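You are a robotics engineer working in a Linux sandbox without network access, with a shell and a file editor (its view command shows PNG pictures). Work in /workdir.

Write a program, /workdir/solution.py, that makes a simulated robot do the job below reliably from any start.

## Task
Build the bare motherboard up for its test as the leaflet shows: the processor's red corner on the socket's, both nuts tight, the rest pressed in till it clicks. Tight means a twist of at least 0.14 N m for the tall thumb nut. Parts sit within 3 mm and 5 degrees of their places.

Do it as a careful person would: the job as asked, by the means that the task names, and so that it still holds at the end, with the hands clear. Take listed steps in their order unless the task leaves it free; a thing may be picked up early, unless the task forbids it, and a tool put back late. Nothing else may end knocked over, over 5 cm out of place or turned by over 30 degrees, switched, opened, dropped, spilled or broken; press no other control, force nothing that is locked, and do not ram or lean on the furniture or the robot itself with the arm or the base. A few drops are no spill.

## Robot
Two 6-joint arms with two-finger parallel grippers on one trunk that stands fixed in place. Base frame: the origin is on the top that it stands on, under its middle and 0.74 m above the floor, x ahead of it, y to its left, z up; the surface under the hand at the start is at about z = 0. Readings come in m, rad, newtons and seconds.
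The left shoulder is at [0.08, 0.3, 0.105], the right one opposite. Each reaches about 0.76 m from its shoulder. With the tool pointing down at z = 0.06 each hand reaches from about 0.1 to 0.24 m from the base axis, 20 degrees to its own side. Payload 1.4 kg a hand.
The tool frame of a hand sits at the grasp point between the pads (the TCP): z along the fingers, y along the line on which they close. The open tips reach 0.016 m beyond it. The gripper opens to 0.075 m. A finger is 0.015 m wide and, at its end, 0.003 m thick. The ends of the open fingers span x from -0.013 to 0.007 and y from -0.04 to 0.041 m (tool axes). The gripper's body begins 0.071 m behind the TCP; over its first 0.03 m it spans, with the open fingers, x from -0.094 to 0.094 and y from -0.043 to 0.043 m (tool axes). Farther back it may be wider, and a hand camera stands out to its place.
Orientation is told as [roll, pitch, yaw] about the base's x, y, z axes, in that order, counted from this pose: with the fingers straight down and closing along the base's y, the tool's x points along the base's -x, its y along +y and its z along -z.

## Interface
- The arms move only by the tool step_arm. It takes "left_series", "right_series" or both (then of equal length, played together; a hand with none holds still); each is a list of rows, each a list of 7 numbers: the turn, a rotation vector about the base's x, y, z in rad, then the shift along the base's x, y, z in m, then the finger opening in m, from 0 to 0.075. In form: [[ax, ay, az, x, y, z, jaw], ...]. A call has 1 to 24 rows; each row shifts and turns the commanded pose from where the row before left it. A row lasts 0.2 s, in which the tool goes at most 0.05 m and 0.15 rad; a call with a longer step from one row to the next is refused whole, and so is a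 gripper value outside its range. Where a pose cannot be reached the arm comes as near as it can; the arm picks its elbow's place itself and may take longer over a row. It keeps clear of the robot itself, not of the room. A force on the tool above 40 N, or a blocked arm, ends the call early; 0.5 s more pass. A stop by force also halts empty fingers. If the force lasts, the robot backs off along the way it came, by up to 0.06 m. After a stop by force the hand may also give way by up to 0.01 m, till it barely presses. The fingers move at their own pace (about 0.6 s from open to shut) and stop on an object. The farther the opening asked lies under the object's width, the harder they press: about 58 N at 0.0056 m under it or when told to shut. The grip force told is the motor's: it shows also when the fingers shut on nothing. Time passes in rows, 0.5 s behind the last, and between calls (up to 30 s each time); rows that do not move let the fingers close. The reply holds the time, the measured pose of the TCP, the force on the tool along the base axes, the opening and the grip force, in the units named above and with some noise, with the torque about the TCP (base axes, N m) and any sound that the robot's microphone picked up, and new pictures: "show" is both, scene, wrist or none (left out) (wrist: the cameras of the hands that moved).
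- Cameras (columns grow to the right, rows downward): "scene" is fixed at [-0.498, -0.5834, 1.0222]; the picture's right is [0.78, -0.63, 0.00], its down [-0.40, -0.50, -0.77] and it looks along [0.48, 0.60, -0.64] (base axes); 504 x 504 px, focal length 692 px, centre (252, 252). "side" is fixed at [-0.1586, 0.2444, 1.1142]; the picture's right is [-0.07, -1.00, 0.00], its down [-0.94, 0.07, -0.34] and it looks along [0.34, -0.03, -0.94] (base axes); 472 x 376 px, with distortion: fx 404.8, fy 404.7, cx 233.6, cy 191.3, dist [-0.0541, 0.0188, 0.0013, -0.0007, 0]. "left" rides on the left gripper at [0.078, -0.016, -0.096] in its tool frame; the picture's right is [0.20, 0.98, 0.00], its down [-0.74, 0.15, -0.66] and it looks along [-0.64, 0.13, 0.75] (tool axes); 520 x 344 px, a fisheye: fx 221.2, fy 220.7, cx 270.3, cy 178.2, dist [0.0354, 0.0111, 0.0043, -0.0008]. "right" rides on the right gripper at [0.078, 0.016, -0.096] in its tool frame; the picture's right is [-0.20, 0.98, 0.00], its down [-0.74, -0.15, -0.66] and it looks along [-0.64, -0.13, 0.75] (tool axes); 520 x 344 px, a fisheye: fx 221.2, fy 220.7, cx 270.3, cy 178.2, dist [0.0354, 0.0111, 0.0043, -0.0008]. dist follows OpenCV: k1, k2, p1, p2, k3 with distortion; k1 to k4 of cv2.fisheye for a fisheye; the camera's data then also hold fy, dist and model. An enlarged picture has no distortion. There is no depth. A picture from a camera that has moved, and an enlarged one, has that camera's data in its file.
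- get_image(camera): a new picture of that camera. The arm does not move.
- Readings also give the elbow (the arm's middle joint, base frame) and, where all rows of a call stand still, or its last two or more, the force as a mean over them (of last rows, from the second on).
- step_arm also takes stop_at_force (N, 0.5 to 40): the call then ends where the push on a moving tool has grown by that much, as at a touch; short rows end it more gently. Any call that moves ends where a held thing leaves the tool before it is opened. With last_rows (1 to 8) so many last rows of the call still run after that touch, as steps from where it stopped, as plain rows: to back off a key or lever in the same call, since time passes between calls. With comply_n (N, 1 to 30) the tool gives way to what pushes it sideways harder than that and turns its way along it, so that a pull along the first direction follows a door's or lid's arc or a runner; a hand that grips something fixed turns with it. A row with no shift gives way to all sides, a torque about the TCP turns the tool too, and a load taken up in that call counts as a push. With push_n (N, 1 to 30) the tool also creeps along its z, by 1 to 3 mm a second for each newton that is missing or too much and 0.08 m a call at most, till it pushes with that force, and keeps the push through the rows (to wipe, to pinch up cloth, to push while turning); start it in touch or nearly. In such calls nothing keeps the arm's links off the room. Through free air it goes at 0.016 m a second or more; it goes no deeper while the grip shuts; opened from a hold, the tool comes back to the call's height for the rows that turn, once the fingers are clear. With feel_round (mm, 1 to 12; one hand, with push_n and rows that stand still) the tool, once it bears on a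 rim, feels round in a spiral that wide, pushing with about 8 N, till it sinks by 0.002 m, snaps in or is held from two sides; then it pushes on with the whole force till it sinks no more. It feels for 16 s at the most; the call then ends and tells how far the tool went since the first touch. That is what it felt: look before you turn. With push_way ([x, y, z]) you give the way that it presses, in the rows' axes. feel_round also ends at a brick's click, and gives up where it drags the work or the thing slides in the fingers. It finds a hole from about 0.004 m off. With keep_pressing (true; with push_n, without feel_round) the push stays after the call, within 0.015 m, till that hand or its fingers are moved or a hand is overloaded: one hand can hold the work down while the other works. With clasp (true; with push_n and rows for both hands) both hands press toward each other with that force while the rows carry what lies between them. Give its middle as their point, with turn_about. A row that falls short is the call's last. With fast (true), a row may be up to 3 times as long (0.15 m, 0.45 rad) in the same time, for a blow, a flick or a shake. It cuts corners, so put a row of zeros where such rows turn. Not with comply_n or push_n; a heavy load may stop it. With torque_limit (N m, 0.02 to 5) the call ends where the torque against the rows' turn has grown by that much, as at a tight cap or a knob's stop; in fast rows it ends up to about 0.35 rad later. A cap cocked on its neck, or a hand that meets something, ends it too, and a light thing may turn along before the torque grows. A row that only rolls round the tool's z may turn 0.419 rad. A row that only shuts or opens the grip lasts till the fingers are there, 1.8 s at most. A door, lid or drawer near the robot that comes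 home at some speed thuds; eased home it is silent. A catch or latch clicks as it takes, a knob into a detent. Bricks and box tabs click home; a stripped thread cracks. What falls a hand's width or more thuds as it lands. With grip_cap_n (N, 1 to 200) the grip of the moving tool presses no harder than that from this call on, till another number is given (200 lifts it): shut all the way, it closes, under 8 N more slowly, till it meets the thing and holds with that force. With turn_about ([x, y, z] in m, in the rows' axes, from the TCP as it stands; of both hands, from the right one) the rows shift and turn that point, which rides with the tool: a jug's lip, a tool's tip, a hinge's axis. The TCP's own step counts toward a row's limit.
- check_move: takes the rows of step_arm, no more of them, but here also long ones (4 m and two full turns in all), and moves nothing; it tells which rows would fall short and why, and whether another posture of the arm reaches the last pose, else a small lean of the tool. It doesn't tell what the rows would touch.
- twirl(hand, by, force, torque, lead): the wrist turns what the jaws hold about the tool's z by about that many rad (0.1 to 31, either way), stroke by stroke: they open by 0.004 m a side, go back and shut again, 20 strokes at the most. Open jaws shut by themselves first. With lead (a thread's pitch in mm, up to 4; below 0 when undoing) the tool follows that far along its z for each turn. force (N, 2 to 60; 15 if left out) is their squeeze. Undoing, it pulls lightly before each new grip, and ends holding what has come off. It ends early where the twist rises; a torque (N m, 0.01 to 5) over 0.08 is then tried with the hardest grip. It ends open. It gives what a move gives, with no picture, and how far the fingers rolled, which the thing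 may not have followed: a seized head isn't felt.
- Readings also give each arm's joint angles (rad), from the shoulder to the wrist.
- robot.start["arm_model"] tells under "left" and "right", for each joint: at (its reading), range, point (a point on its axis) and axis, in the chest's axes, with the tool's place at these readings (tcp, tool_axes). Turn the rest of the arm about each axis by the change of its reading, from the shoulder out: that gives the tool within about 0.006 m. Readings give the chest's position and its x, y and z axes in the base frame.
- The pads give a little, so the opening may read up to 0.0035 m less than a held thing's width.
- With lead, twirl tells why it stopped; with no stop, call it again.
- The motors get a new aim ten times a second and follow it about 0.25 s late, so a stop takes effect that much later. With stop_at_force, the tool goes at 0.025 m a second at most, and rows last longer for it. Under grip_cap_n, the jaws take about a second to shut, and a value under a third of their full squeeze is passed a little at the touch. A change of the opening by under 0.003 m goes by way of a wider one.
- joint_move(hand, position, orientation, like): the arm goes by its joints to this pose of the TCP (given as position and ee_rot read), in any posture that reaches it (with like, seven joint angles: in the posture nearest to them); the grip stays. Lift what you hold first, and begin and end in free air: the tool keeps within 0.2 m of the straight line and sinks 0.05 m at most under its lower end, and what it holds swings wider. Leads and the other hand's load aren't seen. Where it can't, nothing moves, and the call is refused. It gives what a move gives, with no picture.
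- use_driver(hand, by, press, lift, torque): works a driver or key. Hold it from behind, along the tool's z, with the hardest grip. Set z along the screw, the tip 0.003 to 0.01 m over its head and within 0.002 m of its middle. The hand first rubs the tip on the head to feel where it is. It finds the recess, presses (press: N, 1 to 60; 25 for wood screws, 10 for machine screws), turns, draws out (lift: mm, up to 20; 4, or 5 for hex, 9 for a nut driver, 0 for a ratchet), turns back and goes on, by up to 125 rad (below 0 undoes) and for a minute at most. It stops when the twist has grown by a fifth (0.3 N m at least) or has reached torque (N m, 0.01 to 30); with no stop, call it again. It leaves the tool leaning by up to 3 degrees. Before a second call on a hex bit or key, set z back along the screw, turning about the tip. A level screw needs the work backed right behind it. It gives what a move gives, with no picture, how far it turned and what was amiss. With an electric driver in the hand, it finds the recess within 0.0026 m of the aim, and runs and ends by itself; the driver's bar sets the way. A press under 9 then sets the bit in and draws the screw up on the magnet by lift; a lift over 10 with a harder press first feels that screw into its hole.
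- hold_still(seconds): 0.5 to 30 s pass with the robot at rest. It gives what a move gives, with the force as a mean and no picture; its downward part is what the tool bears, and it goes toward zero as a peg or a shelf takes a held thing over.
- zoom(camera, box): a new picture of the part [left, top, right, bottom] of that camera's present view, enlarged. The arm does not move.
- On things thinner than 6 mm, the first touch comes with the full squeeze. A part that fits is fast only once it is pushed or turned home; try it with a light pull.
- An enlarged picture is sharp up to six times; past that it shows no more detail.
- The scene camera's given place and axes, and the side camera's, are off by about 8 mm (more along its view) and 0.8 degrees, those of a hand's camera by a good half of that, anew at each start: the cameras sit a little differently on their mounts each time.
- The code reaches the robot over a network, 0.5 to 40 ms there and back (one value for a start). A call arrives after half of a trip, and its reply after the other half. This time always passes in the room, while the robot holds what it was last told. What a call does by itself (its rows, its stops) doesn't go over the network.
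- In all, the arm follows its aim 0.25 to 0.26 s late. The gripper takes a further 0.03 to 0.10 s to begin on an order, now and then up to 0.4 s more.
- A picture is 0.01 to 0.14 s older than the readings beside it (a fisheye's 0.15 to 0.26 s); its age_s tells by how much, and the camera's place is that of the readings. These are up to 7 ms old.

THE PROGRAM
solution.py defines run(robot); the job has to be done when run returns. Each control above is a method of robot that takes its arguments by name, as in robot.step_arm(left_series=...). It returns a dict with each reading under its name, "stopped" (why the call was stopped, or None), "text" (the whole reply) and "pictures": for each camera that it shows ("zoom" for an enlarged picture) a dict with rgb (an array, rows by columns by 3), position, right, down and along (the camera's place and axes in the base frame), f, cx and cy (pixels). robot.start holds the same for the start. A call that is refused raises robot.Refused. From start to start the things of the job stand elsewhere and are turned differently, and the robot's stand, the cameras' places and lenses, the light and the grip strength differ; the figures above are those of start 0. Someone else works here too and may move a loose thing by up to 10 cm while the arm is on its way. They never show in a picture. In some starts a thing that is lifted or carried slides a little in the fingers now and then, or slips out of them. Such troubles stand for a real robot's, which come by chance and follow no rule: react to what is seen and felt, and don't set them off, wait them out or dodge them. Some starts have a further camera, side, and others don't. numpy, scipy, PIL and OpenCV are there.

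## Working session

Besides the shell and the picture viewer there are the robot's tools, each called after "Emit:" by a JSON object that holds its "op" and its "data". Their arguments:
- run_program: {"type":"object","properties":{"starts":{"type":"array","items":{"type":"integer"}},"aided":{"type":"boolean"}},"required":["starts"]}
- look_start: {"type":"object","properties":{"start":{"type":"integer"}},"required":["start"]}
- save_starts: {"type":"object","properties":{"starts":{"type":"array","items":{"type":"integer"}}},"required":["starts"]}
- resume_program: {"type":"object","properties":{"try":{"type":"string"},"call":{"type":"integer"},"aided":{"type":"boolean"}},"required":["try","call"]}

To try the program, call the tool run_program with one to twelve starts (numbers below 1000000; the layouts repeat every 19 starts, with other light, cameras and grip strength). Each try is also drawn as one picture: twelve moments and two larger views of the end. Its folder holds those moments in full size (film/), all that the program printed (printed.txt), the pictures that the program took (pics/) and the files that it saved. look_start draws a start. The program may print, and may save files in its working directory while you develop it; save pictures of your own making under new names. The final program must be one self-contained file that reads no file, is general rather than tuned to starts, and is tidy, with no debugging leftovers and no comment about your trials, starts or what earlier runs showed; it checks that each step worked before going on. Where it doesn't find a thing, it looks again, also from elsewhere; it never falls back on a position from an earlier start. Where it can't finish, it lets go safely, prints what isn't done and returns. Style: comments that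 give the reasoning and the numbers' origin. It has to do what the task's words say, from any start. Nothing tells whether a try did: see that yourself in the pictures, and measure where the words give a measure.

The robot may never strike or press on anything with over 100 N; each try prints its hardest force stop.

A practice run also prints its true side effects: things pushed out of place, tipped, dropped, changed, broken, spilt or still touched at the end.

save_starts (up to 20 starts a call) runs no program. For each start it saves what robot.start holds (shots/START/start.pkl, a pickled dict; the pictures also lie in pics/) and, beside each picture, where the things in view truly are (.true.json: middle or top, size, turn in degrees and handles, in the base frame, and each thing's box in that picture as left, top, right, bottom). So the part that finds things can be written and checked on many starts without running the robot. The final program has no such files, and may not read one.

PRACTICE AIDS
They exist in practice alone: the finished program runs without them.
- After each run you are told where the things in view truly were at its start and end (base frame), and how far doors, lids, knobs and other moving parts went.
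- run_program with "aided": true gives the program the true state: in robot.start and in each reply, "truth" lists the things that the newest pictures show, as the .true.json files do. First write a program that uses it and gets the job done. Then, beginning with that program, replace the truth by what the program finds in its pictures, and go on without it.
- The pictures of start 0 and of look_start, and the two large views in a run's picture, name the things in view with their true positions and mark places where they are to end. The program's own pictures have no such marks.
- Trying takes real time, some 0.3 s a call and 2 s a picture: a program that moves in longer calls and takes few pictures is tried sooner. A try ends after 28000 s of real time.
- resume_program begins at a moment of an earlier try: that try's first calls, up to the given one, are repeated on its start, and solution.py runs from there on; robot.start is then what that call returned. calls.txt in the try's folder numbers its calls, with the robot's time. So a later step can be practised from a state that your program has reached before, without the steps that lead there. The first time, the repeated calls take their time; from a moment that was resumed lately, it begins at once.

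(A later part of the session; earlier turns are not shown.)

Emit:
{"op": "run_program", "data": {"starts": [0,1,2,3,5,6,7,8,10,11,12,13], "aided": true}}

```text
start 0: the program ran to its end; ended at 1112 s after 816 calls; force stops 0; side effects: none; picture: runs/009_start0/film.png
truly, at the start (base frame, m): test processor middle [0.215, 0.097, 0.027], turned -90.0 degrees; socket frame middle [0.283, 0.007, 0.023], turned -90.0 degrees; heat sink cooler middle [0.36, 0.007, 0.028], turned -90.0 degrees; tall thumb nut middle [0.139, 0.142, 0.019], turned 41.0 degrees; tall thumb nut middle [0.126, 0.092, 0.019], turned -109.0 degrees; clip-on fan middle [0.16, -0.03, 0.015], turned 94.0 degrees; silver memory stick middle [0.469, 0.03, 0.031], turned -90.0 degrees; silver memory stick middle [0.427, 0.03, 0.031], turned -90.0 degrees; graphics card middle [0.254, 0.637, 0.014], turned -90.0 degrees; network card middle [0.113, 0.446, 0.004], turned -22.0 degrees; square heat sink middle [0.324, 0.662, 0.009], turned 48.0 degrees; long heat sink middle [0.393, 0.668, 0.011], turned 114.0 degrees; boot stick middle [0.445, 0.447, 0.035], turned -90.0 degrees; buzzer middle [0.34, 0.641, 0.012], turned 65.0 degrees; start button plug middle [0.191, 0.272, 0.025], turned 15.0 degrees; test stand motherboard middle [0.33, 0.275, 0.034], turned -90.0 degrees
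truly, at the end (base frame, m): test processor middle [0.336, 0.235, 0.038], turned -90.0 degrees; socket frame middle [0.336, 0.235, 0.036], turned 90.0 degrees; heat sink cooler middle [0.336, 0.236, 0.057], turned -89.0 degrees; tall thumb nut middle [0.336, 0.279, 0.064], turned 9.0 degrees; tall thumb nut middle [0.297, 0.186, 0.038], turned -18.0 degrees; clip-on fan middle [0.339, 0.232, 0.081], turned -90.0 degrees; silver memory stick middle [0.468, 0.03, 0.031], turned -90.0 degrees; silver memory stick middle [0.426, 0.03, 0.031], turned -90.0 degrees; graphics card middle [0.254, 0.637, 0.014], turned -90.0 degrees; network card middle [0.113, 0.446, 0.004], turned -22.0 degrees; square heat sink middle [0.324, 0.662, 0.009], turned 48.0 degrees; long heat sink middle [0.393, 0.668, 0.011], turned 114.0 degrees; boot stick middle [0.445, 0.447, 0.035], turned -90.0 degrees; buzzer middle [0.34, 0.641, 0.012], turned 65.0 degrees; start button plug middle [0.191, 0.272, 0.025], turned 15.0 degrees; test stand motherboard middle [0.33, 0.275, 0.034], turned -90.0 degrees

start 1: the program ran to its end; ended at 932 s after 698 calls; force stops 0; side effects: none; picture: runs/009_start1/film.png
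truly, at the start (base frame, m): test processor middle [0.215, -0.103, 0.027], turned -90.0 degrees; socket frame middle [0.283, -0.193, 0.023], turned -90.0 degrees; heat sink cooler middle [0.36, -0.193, 0.028], turned -90.0 degrees; tall thumb nut middle [0.15, 0.087, 0.019], turned -119.0 degrees; tall thumb nut middle [0.16, -0.157, 0.019], turned -167.0 degrees; clip-on fan middle [0.157, -0.269, 0.015], turned 171.0 degrees; silver memory stick middle [0.469, -0.17, 0.031], turned -90.0 degrees; silver memory stick middle [0.427, -0.17, 0.031], turned -90.0 degrees; graphics card middle [0.467, 0.116, 0.018], turned 89.0 degrees; network card middle [0.45, 0.409, 0.014], turned -90.0 degrees; square heat sink middle [0.326, 0.427, 0.015], turned 82.0 degrees; long heat sink middle [0.284, 0.363, 0.023], turned -17.0 degrees; boot stick middle [0.445, 0.247, 0.035], turned -90.0 degrees; buzzer middle [0.398, -0.083, 0.024], turned 163.0 degrees; start button plug middle [0.115, 0.238, 0.013], turned 113.0 degrees; blue staff t-shirt middle [0.327, -0.415, 0.044], its own corners (two of the hem, then the upper outer ends) [[0.233, -0.423, 0.003], [0.337, -0.397, 0.002], [0.246, -0.544, 0.012], [0.258, -0.356, 0.001]], the middle of its top edge [0.437, -0.447, 0.005], 12% lying open
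truly, at the end (base frame, m): test processor middle [0.336, 0.035, 0.038], turned -90.0 degrees; socket frame middle [0.336, 0.035, 0.036], turned -90.0 degrees; heat sink cooler middle [0.335, 0.036, 0.057], turned -90.0 degrees; tall thumb nut middle [0.336, 0.079, 0.064], turned -46.0 degrees; tall thumb nut middle [0.336, -0.009, 0.067], turned 131.0 degrees; clip-on fan middle [0.156, -0.269, 0.015], turned 173.0 degrees; silver memory stick middle [0.468, -0.17, 0.031], turned -90.0 degrees; silver memory stick middle [0.426, -0.17, 0.031], turned -90.0 degrees; graphics card middle [0.467, 0.116, 0.018], turned 89.0 degrees; network card middle [0.45, 0.411, 0.013], turned -90.0 degrees; square heat sink middle [0.326, 0.429, 0.015], turned 86.0 degrees; long heat sink middle [0.284, 0.363, 0.023], turned -17.0 degrees; boot stick middle [0.445, 0.247, 0.035], turned -90.0 degrees; buzzer middle [0.398, -0.083, 0.024], turned 163.0 degrees; start button plug middle [0.115, 0.238, 0.013], turned 113.0 degrees; blue staff t-shirt middle [0.327, -0.415, 0.044], its own corners (two of the hem, then the upper outer ends) [[0.233, -0.423, 0.003], [0.337, -0.397, 0.002], [0.246, -0.544, 0.012], [0.258, -0.356, 0.001]], the middle of its top edge [0.437, -0.447, 0.005], 12% lying open

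start 2: the program ran to its end; ended at 331 s after 274 calls; force stops 0; side effects: rig nut0 is still touched; picture: runs/009_start2/film.png
truly, at the start (base frame, m): test processor middle [0.215, -0.103, 0.027], turned -90.0 degrees; socket frame middle [0.283, -0.193, 0.023], turned -90.0 degrees; heat sink cooler middle [0.36, -0.193, 0.028], turned -90.0 degrees; tall thumb nut middle [0.156, -0.225, 0.019], turned 145.0 degrees; tall thumb nut middle [0.092, 0.176, 0.007], turned 80.0 degrees; clip-on fan middle [0.148, -0.104, 0.014], turned -143.0 degrees; silver memory stick middle [0.469, -0.17, 0.031], turned -90.0 degrees; silver memory stick middle [0.427, -0.17, 0.031], turned -90.0 degrees; graphics card middle [0.398, 0.473, 0.01], turned -120.0 degrees; network card middle [0.465, 0.144, 0.017], turned -180.0 degrees; square heat sink middle [0.278, 0.316, 0.021], turned 0.0 degrees; long heat sink middle [0.182, 0.382, 0.023], turned 98.0 degrees; boot stick middle [0.445, 0.247, 0.035], turned -90.0 degrees; buzzer middle [0.167, 0.018, 0.012], turned 41.0 degrees; start button plug middle [0.26, 0.407, 0.025], turned 94.0 degrees; blue staff t-shirt middle [0.327, -0.415, 0.044], its own corners (two of the hem, then the upper outer ends) [[0.233, -0.423, 0.003], [0.337, -0.397, 0.002], [0.246, -0.544, 0.012], [0.258, -0.356, 0.001]], the middle of its top edge [0.437, -0.447, 0.005], 12% lying open
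truly, at the end (base frame, m): test processor middle [0.336, 0.035, 0.038], turned -90.0 degrees; socket frame middle [0.336, 0.035, 0.036], turned -90.0 degrees; heat sink cooler middle [0.336, 0.035, 0.056], turned -90.0 degrees; tall thumb nut middle [0.336, 0.077, 0.078], turned 120.0 degrees; tall thumb nut middle [0.092, 0.176, 0.007], turned 80.0 degrees; clip-on fan middle [0.148, -0.104, 0.014], turned -144.0 degrees; silver memory stick middle [0.469, -0.17, 0.031], turned -90.0 degrees; silver memory stick middle [0.427, -0.17, 0.031], turned -90.0 degrees; graphics card middle [0.398, 0.473, 0.01], turned -120.0 degrees; network card middle [0.465, 0.144, 0.017], turned -180.0 degrees; square heat sink middle [0.278, 0.316, 0.021], turned 0.0 degrees; long heat sink middle [0.182, 0.382, 0.023], turned 98.0 degrees; boot stick middle [0.445, 0.247, 0.035], turned -90.0 degrees; buzzer middle [0.167, 0.018, 0.012], turned 41.0 degrees; start button plug middle [0.26, 0.407, 0.025], turned 94.0 degrees; test stand motherboard middle [0.33, 0.075, 0.034], turned -90.0 degrees

start 3: the program ran to its end; ended at 292 s after 227 calls; force stops 0; side effects: rig cooler is still touched; picture: runs/009_start3/film.png
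truly, at the start (base frame, m): test processor middle [0.215, -0.103, 0.027], turned -90.0 degrees; socket frame middle [0.283, -0.193, 0.023], turned -90.0 degrees; heat sink cooler middle [0.152, -0.198, 0.019], turned 109.0 degrees; tall thumb nut middle [0.17, 0.093, 0.019], turned -115.0 degrees; tall thumb nut middle [0.165, -0.004, 0.019], turned -145.0 degrees; clip-on fan middle [0.532, -0.189, 0.008], turned -134.0 degrees; silver memory stick middle [0.469, -0.17, 0.031], turned -90.0 degrees; silver memory stick middle [0.427, -0.17, 0.031], turned -90.0 degrees; graphics card middle [0.327, 0.462, 0.01], turned -54.0 degrees; network card middle [0.478, 0.094, 0.016], turned 90.0 degrees; square heat sink middle [0.155, 0.159, 0.016], turned -4.0 degrees; long heat sink middle [0.155, 0.221, 0.018], turned 171.0 degrees; boot stick middle [0.445, 0.247, 0.035], turned -90.0 degrees; buzzer middle [0.24, 0.333, 0.024], turned -102.0 degrees; start button plug middle [0.37, 0.314, 0.025], turned 171.0 degrees; blue staff t-shirt middle [0.327, -0.415, 0.044], its own corners (two of the hem, then the upper outer ends) [[0.233, -0.423, 0.003], [0.337, -0.397, 0.002], [0.246, -0.544, 0.012], [0.258, -0.356, 0.001]], the middle of its top edge [0.437, -0.447, 0.005], 12% lying open
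truly, at the end (base frame, m): test processor middle [0.336, 0.035, 0.038], turned -90.0 degrees; socket frame middle [0.335, 0.035, 0.036], turned -90.0 degrees; heat sink cooler middle [0.152, -0.198, 0.019], turned 109.0 degrees; tall thumb nut middle [0.17, 0.093, 0.019], turned -115.0 degrees; tall thumb nut middle [0.165, -0.004, 0.019], turned -145.0 degrees; clip-on fan middle [0.532, -0.189, 0.008], turned -134.0 degrees; silver memory stick middle [0.469, -0.17, 0.031], turned -90.0 degrees; silver memory stick middle [0.427, -0.17, 0.031], turned -90.0 degrees; graphics card middle [0.327, 0.462, 0.01], turned -54.0 degrees; network card middle [0.478, 0.094, 0.016], turned 90.0 degrees; square heat sink middle [0.155, 0.159, 0.016], turned -4.0 degrees; long heat sink middle [0.155, 0.221, 0.018], turned 171.0 degrees; boot stick middle [0.445, 0.247, 0.035], turned -90.0 degrees; buzzer middle [0.24, 0.333, 0.024], turned -102.0 degrees; start button plug middle [0.37, 0.314, 0.025], turned 171.0 degrees; blue staff t-shirt middle [0.327, -0.415, 0.044], its own corners (two of the hem, then the upper outer ends) [[0.233, -0.423, 0.003], [0.337, -0.397, 0.002], [0.246, -0.544, 0.012], [0.258, -0.356, 0.001]], the middle of its top edge [0.437, -0.447, 0.005], 12% lying open

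start 5: the program ran to its end; ended at 925 s after 672 calls; force stops 0; side effects: none; picture: runs/009_start5/film.png
truly, at the start (base frame, m): test processor middle [0.215, -0.103, 0.027], turned -90.0 degrees; socket frame middle [0.283, -0.193, 0.023], turned -90.0 degrees; heat sink cooler middle [0.541, -0.225, 0.016], turned -107.0 degrees; tall thumb nut middle [0.477, -0.044, 0.031], turned 124.0 degrees; tall thumb nut middle [0.374, -0.2, 0.031], turned -161.0 degrees; clip-on fan middle [0.153, -0.138, 0.015], turned -50.0 degrees; silver memory stick middle [0.469, -0.17, 0.031], turned -90.0 degrees; silver memory stick middle [0.427, -0.17, 0.031], turned -90.0 degrees; graphics card middle [0.248, 0.297, 0.018], turned 30.0 degrees; network card middle [0.214, 0.465, 0.005], turned -135.0 degrees; square heat sink middle [0.194, 0.105, 0.021], turned -13.0 degrees; long heat sink middle [0.152, 0.336, 0.011], turned 57.0 degrees; boot stick middle [0.445, 0.247, 0.035], turned -90.0 degrees; buzzer middle [0.252, 0.235, 0.024], turned 11.0 degrees; start button plug middle [0.426, 0.297, 0.025], turned -1.0 degrees; blue staff t-shirt middle [0.327, -0.415, 0.044], its own corners (two of the hem, then the upper outer ends) [[0.233, -0.423, 0.003], [0.337, -0.397, 0.002], [0.246, -0.544, 0.012], [0.258, -0.356, 0.001]], the middle of its top edge [0.437, -0.447, 0.005], 12% lying open
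truly, at the end (base frame, m): test processor middle [0.335, 0.035, 0.038], turned -90.0 degrees; socket frame middle [0.335, 0.034, 0.036], turned -90.0 degrees; heat sink cooler middle [0.335, 0.036, 0.057], turned -90.0 degrees; tall thumb nut middle [0.336, 0.079, 0.064], turned -112.0 degrees; tall thumb nut middle [0.336, -0.009, 0.067], turned 44.0 degrees; clip-on fan middle [0.151, -0.138, 0.015], turned -51.0 degrees; silver memory stick middle [0.468, -0.17, 0.031], turned -90.0 degrees; silver memory stick middle [0.426, -0.17, 0.031], turned -90.0 degrees; graphics card middle [0.248, 0.296, 0.018], turned 30.0 degrees; network card middle [0.214, 0.465, 0.005], turned -135.0 degrees; square heat sink middle [0.194, 0.105, 0.021], turned -13.0 degrees; long heat sink middle [0.152, 0.336, 0.011], turned 57.0 degrees; boot stick middle [0.445, 0.247, 0.035], turned -90.0 degrees; buzzer middle [0.252, 0.235, 0.024], turned 11.0 degrees; start button plug middle [0.426, 0.297, 0.025], turned -1.0 degrees; test stand motherboard middle [0.33, 0.075, 0.034], turned -90.0 degrees

start 6: the program ran to its end; ended at 962 s after 744 calls; force stops 0; side effects: none; picture: runs/009_start6/film.png
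truly, at the start (base frame, m): test processor middle [0.215, -0.103, 0.027], turned -90.0 degrees; socket frame middle [0.283, -0.193, 0.023], turned -90.0 degrees; heat sink cooler middle [0.36, -0.193, 0.028], turned -90.0 degrees; tall thumb nut middle [0.36, -0.27, 0.019], turned 69.0 degrees; tall thumb nut middle [0.283, 0.233, 0.031], turned 134.0 degrees; clip-on fan middle [0.2, -0.237, 0.02], turned -14.0 degrees; silver memory stick middle [0.469, -0.17, 0.031], turned -90.0 degrees; silver memory stick middle [0.427, -0.17, 0.031], turned -90.0 degrees; graphics card middle [0.396, 0.445, 0.018], turned 90.0 degrees; network card middle [0.167, 0.117, 0.014], turned 20.0 degrees; square heat sink middle [0.19, 0.294, 0.021], turned 144.0 degrees; long heat sink middle [0.475, 0.181, 0.023], turned 74.0 degrees; boot stick middle [0.445, 0.247, 0.035], turned -90.0 degrees; buzzer middle [0.313, 0.448, 0.012], turned -179.0 degrees; start button plug middle [0.186, 0.025, 0.025], turned 12.0 degrees; blue staff t-shirt middle [0.327, -0.415, 0.044], its own corners (two of the hem, then the upper outer ends) [[0.233, -0.423, 0.003], [0.337, -0.397, 0.002], [0.246, -0.544, 0.012], [0.258, -0.356, 0.001]], the middle of its top edge [0.437, -0.447, 0.005], 12% lying open
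truly, at the end (base frame, m): test processor middle [0.336, 0.035, 0.038], turned -90.0 degrees; socket frame middle [0.336, 0.035, 0.036], turned -90.0 degrees; heat sink cooler middle [0.336, 0.036, 0.057], turned -90.0 degrees; tall thumb nut middle [0.336, 0.079, 0.064], turned 47.0 degrees; tall thumb nut middle [0.336, -0.009, 0.067], turned -96.0 degrees; clip-on fan middle [0.34, 0.036, 0.078], turned 90.0 degrees; silver memory stick middle [0.468, -0.17, 0.031], turned -90.0 degrees; silver memory stick middle [0.426, -0.17, 0.031], turned -90.0 degrees; graphics card middle [0.396, 0.447, 0.018], turned 90.0 degrees; network card middle [0.164, 0.118, 0.013], turned 24.0 degrees; square heat sink middle [0.19, 0.294, 0.021], turned 144.0 degrees; long heat sink middle [0.475, 0.181, 0.023], turned 73.0 degrees; boot stick middle [0.445, 0.247, 0.035], turned -90.0 degrees; buzzer middle [0.313, 0.448, 0.012], turned -179.0 degrees; start button plug middle [0.186, 0.025, 0.025], turned 12.0 degrees; test stand motherboard middle [0.33, 0.075, 0.034], turned -90.0 degrees

start 7: the program ran to its end; ended at 189 s after 135 calls; force stops 0; side effects: none; picture: runs/009_start7/film.png
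truly, at the start (base frame, m): test processor middle [0.165, -0.253, 0.027], turned -90.0 degrees; socket frame middle [0.233, -0.343, 0.023], turned -90.0 degrees; heat sink cooler middle [0.31, -0.343, 0.028], turned -90.0 degrees; tall thumb nut middle [0.093, -0.161, 0.019], turned 119.0 degrees; tall thumb nut middle [0.148, -0.142, 0.031], turned 14.0 degrees; clip-on fan middle [0.39, -0.424, 0.016], turned 89.0 degrees; silver memory stick middle [0.419, -0.32, 0.031], turned -90.0 degrees; silver memory stick middle [0.377, -0.32, 0.031], turned -90.0 degrees; graphics card middle [0.3, 0.261, 0.022], turned 106.0 degrees; network card middle [0.42, -0.156, 0.016], turned -106.0 degrees; square heat sink middle [0.252, 0.104, 0.021], turned 60.0 degrees; long heat sink middle [0.162, 0.104, 0.023], turned -143.0 degrees; boot stick middle [0.395, 0.097, 0.035], turned -90.0 degrees; buzzer middle [0.176, 0.222, 0.024], turned -159.0 degrees; start button plug middle [0.43, 0.118, 0.025], turned 10.0 degrees; motherboard leaflet middle [0.561, -0.084, 0.133], turned -90.0 degrees
truly, at the end (base frame, m): test processor middle [0.165, -0.253, 0.027], turned -90.0 degrees; socket frame middle [0.233, -0.343, 0.023], turned -90.0 degrees; heat sink cooler middle [0.31, -0.343, 0.028], turned -90.0 degrees; tall thumb nut middle [0.093, -0.161, 0.019], turned 119.0 degrees; tall thumb nut middle [0.148, -0.142, 0.031], turned 14.0 degrees; clip-on fan middle [0.39, -0.424, 0.016], turned 89.0 degrees; silver memory stick middle [0.419, -0.32, 0.031], turned -90.0 degrees; silver memory stick middle [0.377, -0.32, 0.031], turned -90.0 degrees; graphics card middle [0.3, 0.261, 0.022], turned 106.0 degrees; network card middle [0.42, -0.156, 0.016], turned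 -106.0 degrees; square heat sink middle [0.252, 0.104, 0.021], turned 60.0 degrees; long heat sink middle [0.162, 0.104, 0.023], turned -143.0 degrees; boot stick middle [0.395, 0.097, 0.035], turned -90.0 degrees; buzzer middle [0.176, 0.222, 0.024], turned -159.0 degrees; start button plug middle [0.43, 0.118, 0.025], turned 10.0 degrees; test stand motherboard middle [0.28, -0.075, 0.034], turned -90.0 degrees

start 8: the program ran to its end; ended at 945 s after 725 calls; force stops 0; side effects: none; picture: runs/009_start8/film.png
truly, at the start (base frame, m): test processor middle [0.215, -0.103, 0.027], turned -90.0 degrees; socket frame middle [0.283, -0.193, 0.023], turned -90.0 degrees; heat sink cooler middle [0.36, -0.193, 0.028], turned -90.0 degrees; tall thumb nut middle [0.321, -0.275, 0.019], turned 36.0 degrees; tall thumb nut middle [0.186, 0.068, 0.031], turned -110.0 degrees; clip-on fan middle [0.186, -0.28, 0.016], turned 162.0 degrees; silver memory stick middle [0.469, -0.17, 0.031], turned -90.0 degrees; silver memory stick middle [0.427, -0.17, 0.031], turned -90.0 degrees; graphics card middle [0.318, 0.287, 0.023], turned -161.0 degrees; network card middle [0.497, 0.349, 0.016], turned 162.0 degrees; square heat sink middle [0.14, 0.294, 0.009], turned 104.0 degrees; long heat sink middle [0.351, 0.423, 0.021], turned -97.0 degrees; boot stick middle [0.445, 0.247, 0.035], turned -90.0 degrees; buzzer middle [0.184, 0.425, 0.012], turned 150.0 degrees; start button plug middle [0.169, 0.005, 0.013], turned 131.0 degrees; blue staff t-shirt middle [0.327, -0.415, 0.044], its own corners (two of the hem, then the upper outer ends) [[0.233, -0.423, 0.003], [0.337, -0.397, 0.002], [0.246, -0.544, 0.012], [0.258, -0.356, 0.001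]], the middle of its top edge [0.437, -0.447, 0.005], 12% lying open
truly, at the end (base frame, m): test processor middle [0.336, 0.035, 0.038], turned -90.0 degrees; socket frame middle [0.336, 0.035, 0.036], turned -90.0 degrees; heat sink cooler middle [0.335, 0.036, 0.057], turned -90.0 degrees; tall thumb nut middle [0.336, 0.079, 0.064], turned -147.0 degrees; tall thumb nut middle [0.336, -0.009, 0.067], turned 80.0 degrees; clip-on fan middle [0.335, 0.037, 0.076], turned -90.0 degrees; silver memory stick middle [0.468, -0.17, 0.031], turned -90.0 degrees; silver memory stick middle [0.426, -0.17, 0.031], turned -90.0 degrees; graphics card middle [0.319, 0.288, 0.023], turned -161.0 degrees; network card middle [0.499, 0.349, 0.015], turned 161.0 degrees; square heat sink middle [0.14, 0.294, 0.009], turned 104.0 degrees; long heat sink middle [0.351, 0.426, 0.02], turned -95.0 degrees; boot stick middle [0.445, 0.247, 0.035], turned -90.0 degrees; buzzer middle [0.184, 0.425, 0.012], turned 150.0 degrees; start button plug middle [0.169, 0.005, 0.013], turned 131.0 degrees; test stand motherboard middle [0.33, 0.075, 0.034], turned -90.0 degrees

start 10: the program ran to its end; ended at 687 s after 521 calls; force stops 0; side effects: none; picture: runs/009_start10/film.png
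truly, at the start (base frame, m): test processor middle [0.215, 0.097, 0.027], turned -90.0 degrees; socket frame middle [0.283, 0.007, 0.023], turned -90.0 degrees; heat sink cooler middle [0.36, 0.007, 0.028], turned -90.0 degrees; tall thumb nut middle [0.159, -0.051, 0.019], turned 123.0 degrees; tall thumb nut middle [0.187, 0.169, 0.031], turned 32.0 degrees; clip-on fan middle [0.134, 0.074, 0.008], turned -133.0 degrees; silver memory stick middle [0.469, 0.03, 0.031], turned -90.0 degrees; silver memory stick middle [0.427, 0.03, 0.031], turned -90.0 degrees; graphics card middle [0.197, 0.703, 0.01], turned -69.0 degrees; network card middle [0.157, 0.545, 0.013], turned -149.0 degrees; square heat sink middle [0.454, 0.622, 0.018], turned -129.0 degrees; long heat sink middle [0.385, 0.6, 0.023], turned -51.0 degrees; boot stick middle [0.445, 0.447, 0.035], turned -90.0 degrees; start button plug middle [0.281, 0.418, 0.025], turned 74.0 degrees; blue staff t-shirt middle [0.327, -0.215, 0.044], its own corners (two of the hem, then the upper outer ends) [[0.233, -0.223, 0.003], [0.337, -0.197, 0.002], [0.246, -0.344, 0.012], [0.258, -0.156, 0.001]], the middle of its top edge [0.437, -0.247, 0.005], 12% lying open; test stand motherboard middle [0.33, 0.275, 0.034], turned -90.0 degrees
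truly, at the end (base frame, m): test processor middle [0.336, 0.235, 0.038], turned -90.0 degrees; socket frame middle [0.336, 0.236, 0.036], turned 90.0 degrees; heat sink cooler middle [0.336, 0.236, 0.057], turned -89.0 degrees; tall thumb nut middle [0.336, 0.279, 0.064], turned -1.0 degrees; tall thumb nut middle [0.187, 0.169, 0.031], turned 32.0 degrees; clip-on fan middle [0.134, 0.074, 0.008], turned -133.0 degrees; silver memory stick middle [0.468, 0.03, 0.031], turned -90.0 degrees; silver memory stick middle [0.426, 0.03, 0.031], turned -90.0 degrees; graphics card middle [0.197, 0.703, 0.01], turned -69.0 degrees; network card middle [0.157, 0.545, 0.013], turned -149.0 degrees; square heat sink middle [0.455, 0.624, 0.017], turned -126.0 degrees; long heat sink middle [0.385, 0.6, 0.023], turned -51.0 degrees; boot stick middle [0.445, 0.447, 0.035], turned -90.0 degrees; start button plug middle [0.281, 0.418, 0.025], turned 74.0 degrees; test stand motherboard middle [0.33, 0.275, 0.034], turned -90.0 degrees; green job board middle [0.335, 0.275, 0.021], turned -90.0 degrees

start 11: the program ran to its end; ended at 209 s after 155 calls; force stops 0; side effects: none; picture: runs/009_start11/film.png
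truly, at the start (base frame, m): test processor middle [0.215, -0.203, 0.027], turned -90.0 degrees; socket frame middle [0.283, -0.293, 0.023], turned -90.0 degrees; heat sink cooler middle [0.36, -0.293, 0.028], turned -90.0 degrees; tall thumb nut middle [0.487, -0.039, 0.031], turned 47.0 degrees; tall thumb nut middle [0.393, -0.171, 0.031], turned -40.0 degrees; clip-on fan middle [0.157, -0.153, 0.015], turned 121.0 degrees; silver memory stick middle [0.469, -0.27, 0.031], turned -90.0 degrees; silver memory stick middle [0.427, -0.27, 0.031], turned -90.0 degrees; graphics card middle [0.342, 0.353, 0.012], turned -103.0 degrees; network card middle [0.203, 0.352, 0.005], turned -169.0 degrees; square heat sink middle [0.523, 0.226, 0.009], turned 38.0 degrees; long heat sink middle [0.161, 0.228, 0.011], turned -77.0 degrees; boot stick middle [0.445, 0.147, 0.035], turned -90.0 degrees; buzzer middle [0.349, -0.167, 0.024], turned -2.0 degrees; start button plug middle [0.433, 0.347, 0.013], turned 144.0 degrees; blue staff t-shirt middle [0.327, -0.515, 0.044], its own corners (two of the hem, then the upper outer ends) [[0.233, -0.523, 0.003], [0.337, -0.497, 0.002], [0.246, -0.644, 0.012], [0.258, -0.456, 0.001]], the middle of its top edge [0.437, -0.547, 0.005], 12% lying open
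truly, at the end (base frame, m): test processor middle [0.215, -0.203, 0.027], turned -90.0 degrees; socket frame middle [0.283, -0.293, 0.023], turned -90.0 degrees; heat sink cooler middle [0.36, -0.293, 0.028], turned -90.0 degrees; tall thumb nut middle [0.487, -0.039, 0.031], turned 47.0 degrees; tall thumb nut middle [0.393, -0.171, 0.031], turned -40.0 degrees; clip-on fan middle [0.157, -0.153, 0.015], turned 121.0 degrees; silver memory stick middle [0.469, -0.27, 0.031], turned -90.0 degrees; silver memory stick middle [0.427, -0.27, 0.031], turned -90.0 degrees; graphics card middle [0.342, 0.353, 0.012], turned -103.0 degrees; network card middle [0.203, 0.352, 0.005], turned -169.0 degrees; square heat sink middle [0.523, 0.226, 0.009], turned 38.0 degrees; long heat sink middle [0.161, 0.228, 0.011], turned -77.0 degrees; boot stick middle [0.445, 0.147, 0.035], turned -90.0 degrees; buzzer middle [0.349, -0.167, 0.024], turned -2.0 degrees; start button plug middle [0.433, 0.347, 0.013], turned 144.0 degrees; test stand motherboard middle [0.33, -0.025, 0.034], turned -90.0 degrees

start 12: the program ran to its end; ended at 301 s after 236 calls; force stops 0; side effects: rig cooler is still touched; picture: runs/009_start12/film.png
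truly, at the start (base frame, m): test processor middle [0.215, -0.053, 0.027], turned -90.0 degrees; socket frame middle [0.283, -0.143, 0.023], turned -90.0 degrees; heat sink cooler middle [0.36, -0.143, 0.028], turned -90.0 degrees; tall thumb nut middle [0.206, -0.221, 0.019], turned 88.0 degrees; tall thumb nut middle [0.506, -0.176, 0.019], turned 131.0 degrees; clip-on fan middle [0.144, -0.108, 0.014], turned -114.0 degrees; silver memory stick middle [0.469, -0.12, 0.031], turned -90.0 degrees; silver memory stick middle [0.427, -0.12, 0.031], turned -90.0 degrees; graphics card middle [0.304, 0.48, 0.019], turned 90.0 degrees; network card middle [0.448, 0.422, 0.036], turned -133.0 degrees; square heat sink middle [0.177, 0.483, 0.015], turned 124.0 degrees; long heat sink middle [0.149, 0.348, 0.017], turned 7.0 degrees; boot stick middle [0.445, 0.297, 0.035], turned -90.0 degrees; buzzer middle [0.407, 0.338, 0.018], turned -85.0 degrees; start button plug middle [0.277, 0.283, 0.025], turned -136.0 degrees; blue staff t-shirt middle [0.327, -0.367, 0.043], its own corners (two of the hem, then the upper outer ends) [[0.233, -0.373, 0.003], [0.337, -0.347, 0.002], [0.248, -0.496, 0.012], [0.258, -0.306, 0.001]], the middle of its top edge [0.437, -0.397, 0.005], 12% lying open
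truly, at the end (base frame, m): test processor middle [0.336, 0.085, 0.038], turned -90.0 degrees; socket frame middle [0.337, 0.086, 0.05], turned -90.0 degrees; heat sink cooler middle [0.337, 0.085, 0.077], turned -90.0 degrees; tall thumb nut middle [0.506, -0.176, 0.019], turned 131.0 degrees; clip-on fan middle [0.144, -0.108, 0.014], turned -114.0 degrees; silver memory stick middle [0.469, -0.12, 0.031], turned -90.0 degrees; silver memory stick middle [0.427, -0.12, 0.031], turned -90.0 degrees; graphics card middle [0.304, 0.48, 0.019], turned 90.0 degrees; network card middle [0.448, 0.422, 0.036], turned -133.0 degrees; square heat sink middle [0.177, 0.483, 0.015], turned 123.0 degrees; long heat sink middle [0.149, 0.348, 0.017], turned 7.0 degrees; boot stick middle [0.445, 0.297, 0.035], turned -90.0 degrees; buzzer middle [0.407, 0.338, 0.018], turned -85.0 degrees; start button plug middle [0.277, 0.283, 0.025], turned -136.0 degrees; test stand motherboard middle [0.33, 0.125, 0.034], turned -90.0 degrees; green job board middle [0.335, 0.125, 0.021], turned -90.0 degrees

start 13: the program ran to its end; ended at 185 s after 144 calls; force stops 0; side effects: none; picture: runs/009_start13/film.png
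truly, at the start (base frame, m): test processor middle [0.215, -0.203, 0.027], turned -90.0 degrees; socket frame middle [0.283, -0.293, 0.023], turned -90.0 degrees; heat sink cooler middle [0.36, -0.293, 0.028], turned -90.0 degrees; tall thumb nut middle [0.156, -0.047, 0.019], turned 88.0 degrees; tall thumb nut middle [0.506, -0.319, 0.019], turned 174.0 degrees; clip-on fan middle [0.146, -0.342, 0.008], turned -172.0 degrees; silver memory stick middle [0.469, -0.27, 0.031], turned -90.0 degrees; silver memory stick middle [0.427, -0.27, 0.031], turned -90.0 degrees; graphics card middle [0.459, 0.341, 0.018], turned 90.0 degrees; network card middle [0.355, 0.233, 0.018], turned 37.0 degrees; square heat sink middle [0.161, 0.268, 0.015], turned 177.0 degrees; long heat sink middle [0.143, 0.097, 0.011], turned -20.0 degrees; boot stick middle [0.445, 0.147, 0.035], turned -90.0 degrees; buzzer middle [0.207, 0.309, 0.024], turned -127.0 degrees; start button plug middle [0.269, 0.136, 0.025], turned -153.0 degrees; blue staff t-shirt middle [0.327, -0.515, 0.044], its own corners (two of the hem, then the upper outer ends) [[0.233, -0.523, 0.003], [0.337, -0.497, 0.002], [0.246, -0.644, 0.012], [0.258, -0.456, 0.001]], the middle of its top edge [0.437, -0.547, 0.005], 12% lying open
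truly, at the end (base frame, m): test processor middle [0.214, -0.203, 0.027], turned -90.0 degrees; socket frame middle [0.283, -0.293, 0.023], turned -90.0 degrees; heat sink cooler middle [0.36, -0.293, 0.028], turned -90.0 degrees; tall thumb nut middle [0.156, -0.047, 0.019], turned 88.0 degrees; tall thumb nut middle [0.506, -0.319, 0.019], turned 174.0 degrees; clip-on fan middle [0.146, -0.342, 0.008], turned -172.0 degrees; silver memory stick middle [0.469, -0.27, 0.031], turned -90.0 degrees; silver memory stick middle [0.427, -0.27, 0.031], turned -90.0 degrees; graphics card middle [0.459, 0.341, 0.018], turned 90.0 degrees; network card middle [0.355, 0.233, 0.018], turned 37.0 degrees; square heat sink middle [0.161, 0.268, 0.015], turned 177.0 degrees; long heat sink middle [0.143, 0.097, 0.011], turned -20.0 degrees; boot stick middle [0.445, 0.147, 0.035], turned -90.0 degrees; buzzer middle [0.207, 0.309, 0.024], turned -127.0 degrees; start button plug middle [0.269, 0.136, 0.025], turned -153.0 degrees; test stand motherboard middle [0.33, -0.025, 0.034], turned -90.0 degrees
```

```bash
cd /workdir; for s in 0 1 2 3 5 6 7 8 10 11 12 13; do echo "== $s: $(grep -E 'TROUBLE' runs/009_start$s/log.txt | cut -c1-120) again $(grep -c AGAIN runs/009_start$s/log.txt) snaps $(grep -c 'heard' runs/009_start$s/log.txt)"; done; grep -E "before|renew|joint_move" runs/009_start{0,1,8}/log.txt | cut -c14-200; grep -vE "survey|inspect|board|fingers|before|renew|cal |covered" runs/009_start8/log.txt | cut -c1-250 | sed -n '1,75p' | grep -vE "take|shut|hold|plan"
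```

```text
== 0:  again 0 snaps 0
== 1: #698 t932 c17 TROUBLE the right hand is held off its place again 0 snaps 0
== 2: #274 t331 c10 TROUBLE the right hand is held off its place again 0 snaps 0
== 3: #227 t292 c9 TROUBLE the left hand is held off its place again 0 snaps 0
== 5: #672 t925 c15 TROUBLE stopped in row 7 (right hand): the held thing left the tool; the commanded pose is now the measure again 1 snaps 0
== 6:  again 0 snaps 0
== 7: #135 t189 c7 TROUBLE the right arm did not get where it was sent again 3 snaps 0
== 8:  again 0 snaps 1
== 10: #521 t687 c13 TROUBLE it is no longer where it was seen again 0 snaps 0
== 11: #155 t209 c7 TROUBLE stopped in row 6 (right hand): the held thing left the tool; the commanded pose is now the measured again 0 snaps 0
== 12: #236 t301 c9 TROUBLE the right hand is held off its place again 0 snaps 0
== 13: #144 t185 c6 TROUBLE stopped in row 6 (right hand): the held thing left the tool; the commanded pose is now the measured again 0 snaps 0
t0/log.txt:#126 t182 c5 before [-5.2  3.6  0.3 -0.4  1.   1.2]
t0/log.txt:#128 t184 c5 renew False [-1.5 -1.   0.7  0.   0.1 -0.1]
t0/log.txt:#129 t185 c5 renew [-1.5 -1.   0.7  0.   0.1 -0.1]
t1/log.txt:#124 t173 c5 before [ 2.2 -2.4 -1.   2.4  0.2  1. ]
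t1/log.txt:#126 t175 c5 renew False [ 0.   0.   0.   0.2 -0.2  0. ]
t1/log.txt:#127 t176 c5 renew [ 0.   0.   0.   0.1 -0.2  0. ]
t8/log.txt:#120 t155 c5 before [-0.   5.6  2.  -1.5  0.4 -2.1]
t8/log.txt:#122 t157 c5 renew False [-1.5 -0.  -1.3 -0.1  0.3  0. ]
t8/log.txt:#123 t158 c5 renew [-1.5 -0.  -1.3 -0.1  0.3  0. ]
#160 t196 c7 hover [-0.6  0.2 -5.5 -0.3 -0.7  4.1] F [3.9, -1.0, 0.2] op 28.8
#161 t197 c7 down [-5.4 -2.8 -5.3  1.  -1.6  1. ] F [0.3, -0.1, 0.9] op 28.8
#162 t198 c7 3N [-1.8 -2.8 -0.6  0.8 -0.9 -0.4] F [-0.7, 0.2, 2.3] op 28.8
#163 t200 c7 wiggle [-0.6 -0.8 -3.6  0.5 -0.9 -0.5] F [-2.5, 2.2, 1.5] op 28.8
#168 t204 c7 seated? 0.81 [ 9.6  4.   8.1 -0.4 -0.6 -0. ] [(array([  6., -40.,  35.]), -90.0, 0)] v24
#197 t242 c8 hover [ 1.4  2.4 -1.2  0.1 -0.5 29.7] F [2.3, 2.4, 0.0] op 51.7
#198 t243 c8 down [ 0.8 -0.5  0.   0.8  0.3 22.1] F [1.4, 0.9, -0.4] op 51.7
#199 t245 c8 down2 [-1.5  2.  -1.1  0.3 -0.3  3.7] F [0.0, 0.3, 0.1] op 51.7
#200 t247 c8 3N [-1.7  3.9 -1.7 -0.  -0.8  1.3] F [3.0, 5.1, 4.3] op 51.7
#201 t249 c8 wiggle [ 1.7  0.5 -0.9  0.7  0.3  0.3] F [-1.4, -2.4, 2.2] op 51.7
#206 t253 c8 seated? 0.95 [ 1.2 -4.4  6.5 -0.1  0.2  0.6] [(array([  6. , -40. ,  31.5]), -90.0, 0)] v31
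#234 t282 c9 hover [ 1.7 -0.6 -0.2 -0.   0.5 17.4] F [1.8, 3.1, 0.5] op 53.3
#235 t283 c9 down [-1.4  2.  -0.5 -0.3  0.1  9.5] F [0.5, 1.2, -1.3] op 53.3
#236 t284 c9 down2 [-1.4  2.   0.  -0.   0.2 -0.2] F [1.7, 2.7, 0.2] op 53.3
#237 t286 c9 3N [ 0.7  0.3  2.2 -0.5 -0.  -1.1] F [0.9, 0.1, 3.7] op 53.3
#238 t288 c9 wiggle [ 2.5  2.4  0.2 -0.6  0.5 -0.8] F [4.6, 6.7, 6.1] op 53.3
#243 t292 c9 seated? 0.76 [-2.1  1.3 -3.5 -0.2  0.  -0.1] [(array([  6., -40.,  40.]), -90.0, 0)] v37
#270 t322 c11 hover [ 2.1  0.3  1.7 -0.1  0.4 13.8] F [1.2, 2.5, 0.2] op 16.2
#271 t323 c11 down [ 5.  -3.2  0.9 -0.1 -0.   8.4] F [0.2, 1.7, 2.4] op 16.2
#272 t324 c11 3N [-3.1  5.8  3.3 -1.  -0.1  7.7] F [-1.3, -1.4, 2.0] op 16.2
#273 t327 c11 wiggle [-3.3  9.9  0.3 -1.1  0.9  3.1] F [5.7, 6.8, 5.1] op 16.1
#278 t330 c11 nut on 0.86 [ -4.3   7.7 -68.9  -1.5   1.2   3.2] [(array([ 6. ,  4. , 50.5]), 88.0, 0), (array([-144. ,   -7. ,   12.5]), -110.0, 0)] v43
#278 t330 c11 yaws left 29
#296 t355 c11 stroke 0 tq [ 70. 120.  70.  80.] lag [12.9  4.4 11.2  7.7] z [3.5 3.7 3.1 3. ] g 8.2 seen 0.89 [11.4 -8.9  2.2] [(array([ 6. ,  4. , 50.5]), -113.0, 0), (array([-144. ,   -7. ,   12.5]), -110.0, 0)] v44
#307 t374 c11 stroke 1 tq [ 70. 100.  50.  80.] lag [ 7.6  9.5 11.3  5.8] z [3.4 3.4 2.8 3.2] g 13.1 seen 0.84 [12.8 -4.3  1.7] [(array([ 6. ,  4. , 49.5]), 52.0, 0), (array([-144. ,   -7. ,   12.5]), -110.0, 0)] v45
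#319 t394 c11 stroke 2 tq [ 40.  50.  40. 110.] lag [ 4.8 10.4  9.2  7.5] z [2.2 1.9 1.7 1.6] g 13.3 seen 0.88 [11.1 -9.3  1.7] [(array([ 6. ,  4. , 49.5]), -151.0, 0), (array([-144. ,   -7. ,   12.5]), -110.0, 0)] v46
#331 t414 c11 stroke 3 tq [90. 70. 50. 60.] lag [12.8 11.6 11.2  5.6] z [2.4 2.  2.2 2.1] g 12.2 seen 0.88 [10.  -8.8  1.4] [(array([ 6. ,  4. , 49.5]), 19.0, 0), (array([-144. ,   -7. ,   12.5]), -110.0, 0)] v47
#343 t434 c11 stroke 4 tq [80. 80. 50. 50.] lag [14.4 10.7 11.2 10.5] z [1.7 1.5 1.4 1.6] g 6.3 seen 0.84 [11.4 -8.7  0.8] [(array([ 6. ,  4. , 48.5]), -176.0, 0), (array([-144. ,   -7. ,   12.5]), -110.0, 0)] v48
#355 t454 c11 stroke 5 tq [-50.  70.  90.  70.] lag [ 9.4  6.4 13.2  9.4] z [0.5 0.1 0.4 0.2] g 10.1 seen 0.86 [11.7 -6.6  0.3] [(array([ 6. ,  4. , 48.5]), -22.0, 0), (array([-144. ,   -7. ,   12.5]), -110.0, 0)] v49
#367 t474 c11 stroke 6 tq [100.  80.  50.  30.] lag [ 9.6 12.5 11.2  5.4] z [-1.3 -1.3 -1.  -1.5] g 9.9 seen 0.89 [11.9 -8.9  0.1] [(array([ 6. ,  4. , 47.5]), 153.0, 0), (array([-144. ,   -7. ,   12.5]), -110.0, 0)] v50
#379 t494 c12 stroke 7 tq [ 90.  40.  70. 100.] lag [ 7.2 11.5 10.2 12.5] z [-0.4 -0.2 -0.1 -0.5] g 6.2 seen 0.82 [ 7.8 -9.9 -0.1] [(array([ 6. ,  4. , 47.5]), -42.0, 0), (array([-144. ,   -7. ,   12.5]), -110.0, 0)] v51
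#391 t514 c12 stroke 8 tq [ 80.  60. 100.  80.] lag [ 7.8 13.5  8.3  6.5] z [-0.1  0.1  0.1 -0.2] g 8.8 seen 0.87 [13.4 -3.1 -0.6] [(array([ 6. ,  4. , 47.5]), 112.0, 0), (array([-144. ,   -7. ,   12.5]), -110.0, 0)] v52
#404 t535 c12 stroke 9 tq [ 60.  50.  50. 130.] lag [ 9.2 11.4  5.3  7.7] z [-0.3 -0.2 -0.2 -0.4] g 6.2 seen 0.9 [ 9.9 -9.6 -0.7] [(array([ 6. ,  4. , 46.5]), -71.0, 0), (array([-144. ,   -7. ,   12.5]), -110.0, 0)] v53
#416 t555 c12 stroke 10 tq [40. 50. 70. 60.] lag [5.4 9.5 7.2 7.5] z [ 0.4  0.1  0.1 -0.1] g 10.4 seen 0.87 [ 8.7 -7.7 -1.4] [(array([ 6. ,  4. , 46.5]), 91.0, 0), (array([-144. ,   -7. ,   12.5]), -110.0, 0)] v54
#428 t576 c12 stroke 11 tq [50. 30. 70. 40.] lag [ 7.4  6.7 13.2  3.6] z [1.3 1.  1.1 0.7] g 10.3 seen 0.89 [10.8 -5.9 -1.6] [(array([ 6. ,  4. , 46.5]), -113.0, 0), (array([-144. ,   -7. ,   12.5]), -110.0, 0)] v55
#440 t597 c12 stroke 12 tq [ 20. 110.  80.  50.] lag [11.4  9.4  9.2  8.6] z [1.  0.8 0.8 0.8] g 7.8 seen 0.86 [12.9 -5.2 -2.2] [(array([ 6. ,  4. , 45.5]), 67.0, 0), (array([-144. ,   -7. ,   12.5]), -110.0, 0)] v56
#452 t617 c12 stroke 13 tq [30. 10. 90. 10.] lag [11.4  9.3 13.3 10.5] z [0.5 0.5 0.3 0.3] g 13.0 seen 0.89 [11.2 -6.5 -2.5] [(array([ 6. ,  4. , 45.5]), -125.0, 0), (array([-144. ,   -7. ,   12.5]), -110.0, 0)] v57
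#481 t644 c13 final [[  80.    70.    60.     0.     0.    20.    40.    80.    30.    50.   -10.    60.    10.    60.     0.    40.    50.    60.    40.    70.    60.    70.    40.
    70. ]
 [ -13.1  -24.7  -42.   -51.3  -68.3  -78.7 -100.7 -116.3 -123.4 -139.4 -152.  -176.7 -185.6 -205.3 -210.4 -228.2 -247.3 -256.5 -271.  -295.6 -303.5 -318.4 -332.
  -352.6]]
#486 t648 c13 seated? 0.0 [0. 0. 0. 0. 0. 0.] [(array([ 6. ,  4. , 45.5]), -147.0, 0), (array([-144. ,   -7. ,   12.5]), -110.0, 0)] v58
#524 t686 c14 hover [ 2.9 -2.   3.3  0.5  0.2 15.3] F [-0.8, -0.8, 0.4] op 16.8
#525 t687 c14 down [ 4.9 -1.7  4.6  0.2  0.6  8.4] F [1.9, 1.8, 2.2] op 16.8
#526 t688 c14 3N [-5.2  7.6  2.3 -0.5 -0.2  3.3] F [-0.1, -0.9, 1.6] op 16.8
#527 t691 c14 wiggle [-0.6  2.1 -2.8 -0.2 -0.5  3.4] F [3.6, 4.9, 6.2] op 16.8
#532 t694 c14 nut on 0.87 [-7.1 -1.8 -9.9  0.4 -0.7  3.9] [(array([ 6. ,  4. , 45.5]), -147.0, 0), (array([  6. , -84. ,  50.5]), -90.0, 0)] v64
#532 t694 c14 yaws right 14
#542 t708 c14 stroke 0 tq [50. 60.] lag [4.8 6.3] z [4.7 4.9] g 10.1 seen 0.86 [10.7  3.5  2.9] [(array([ 6. ,  4. , 45.5]), -147.0, 0), (array([  6. , -84. ,  50.5]), -173.0, 0)] v65
```

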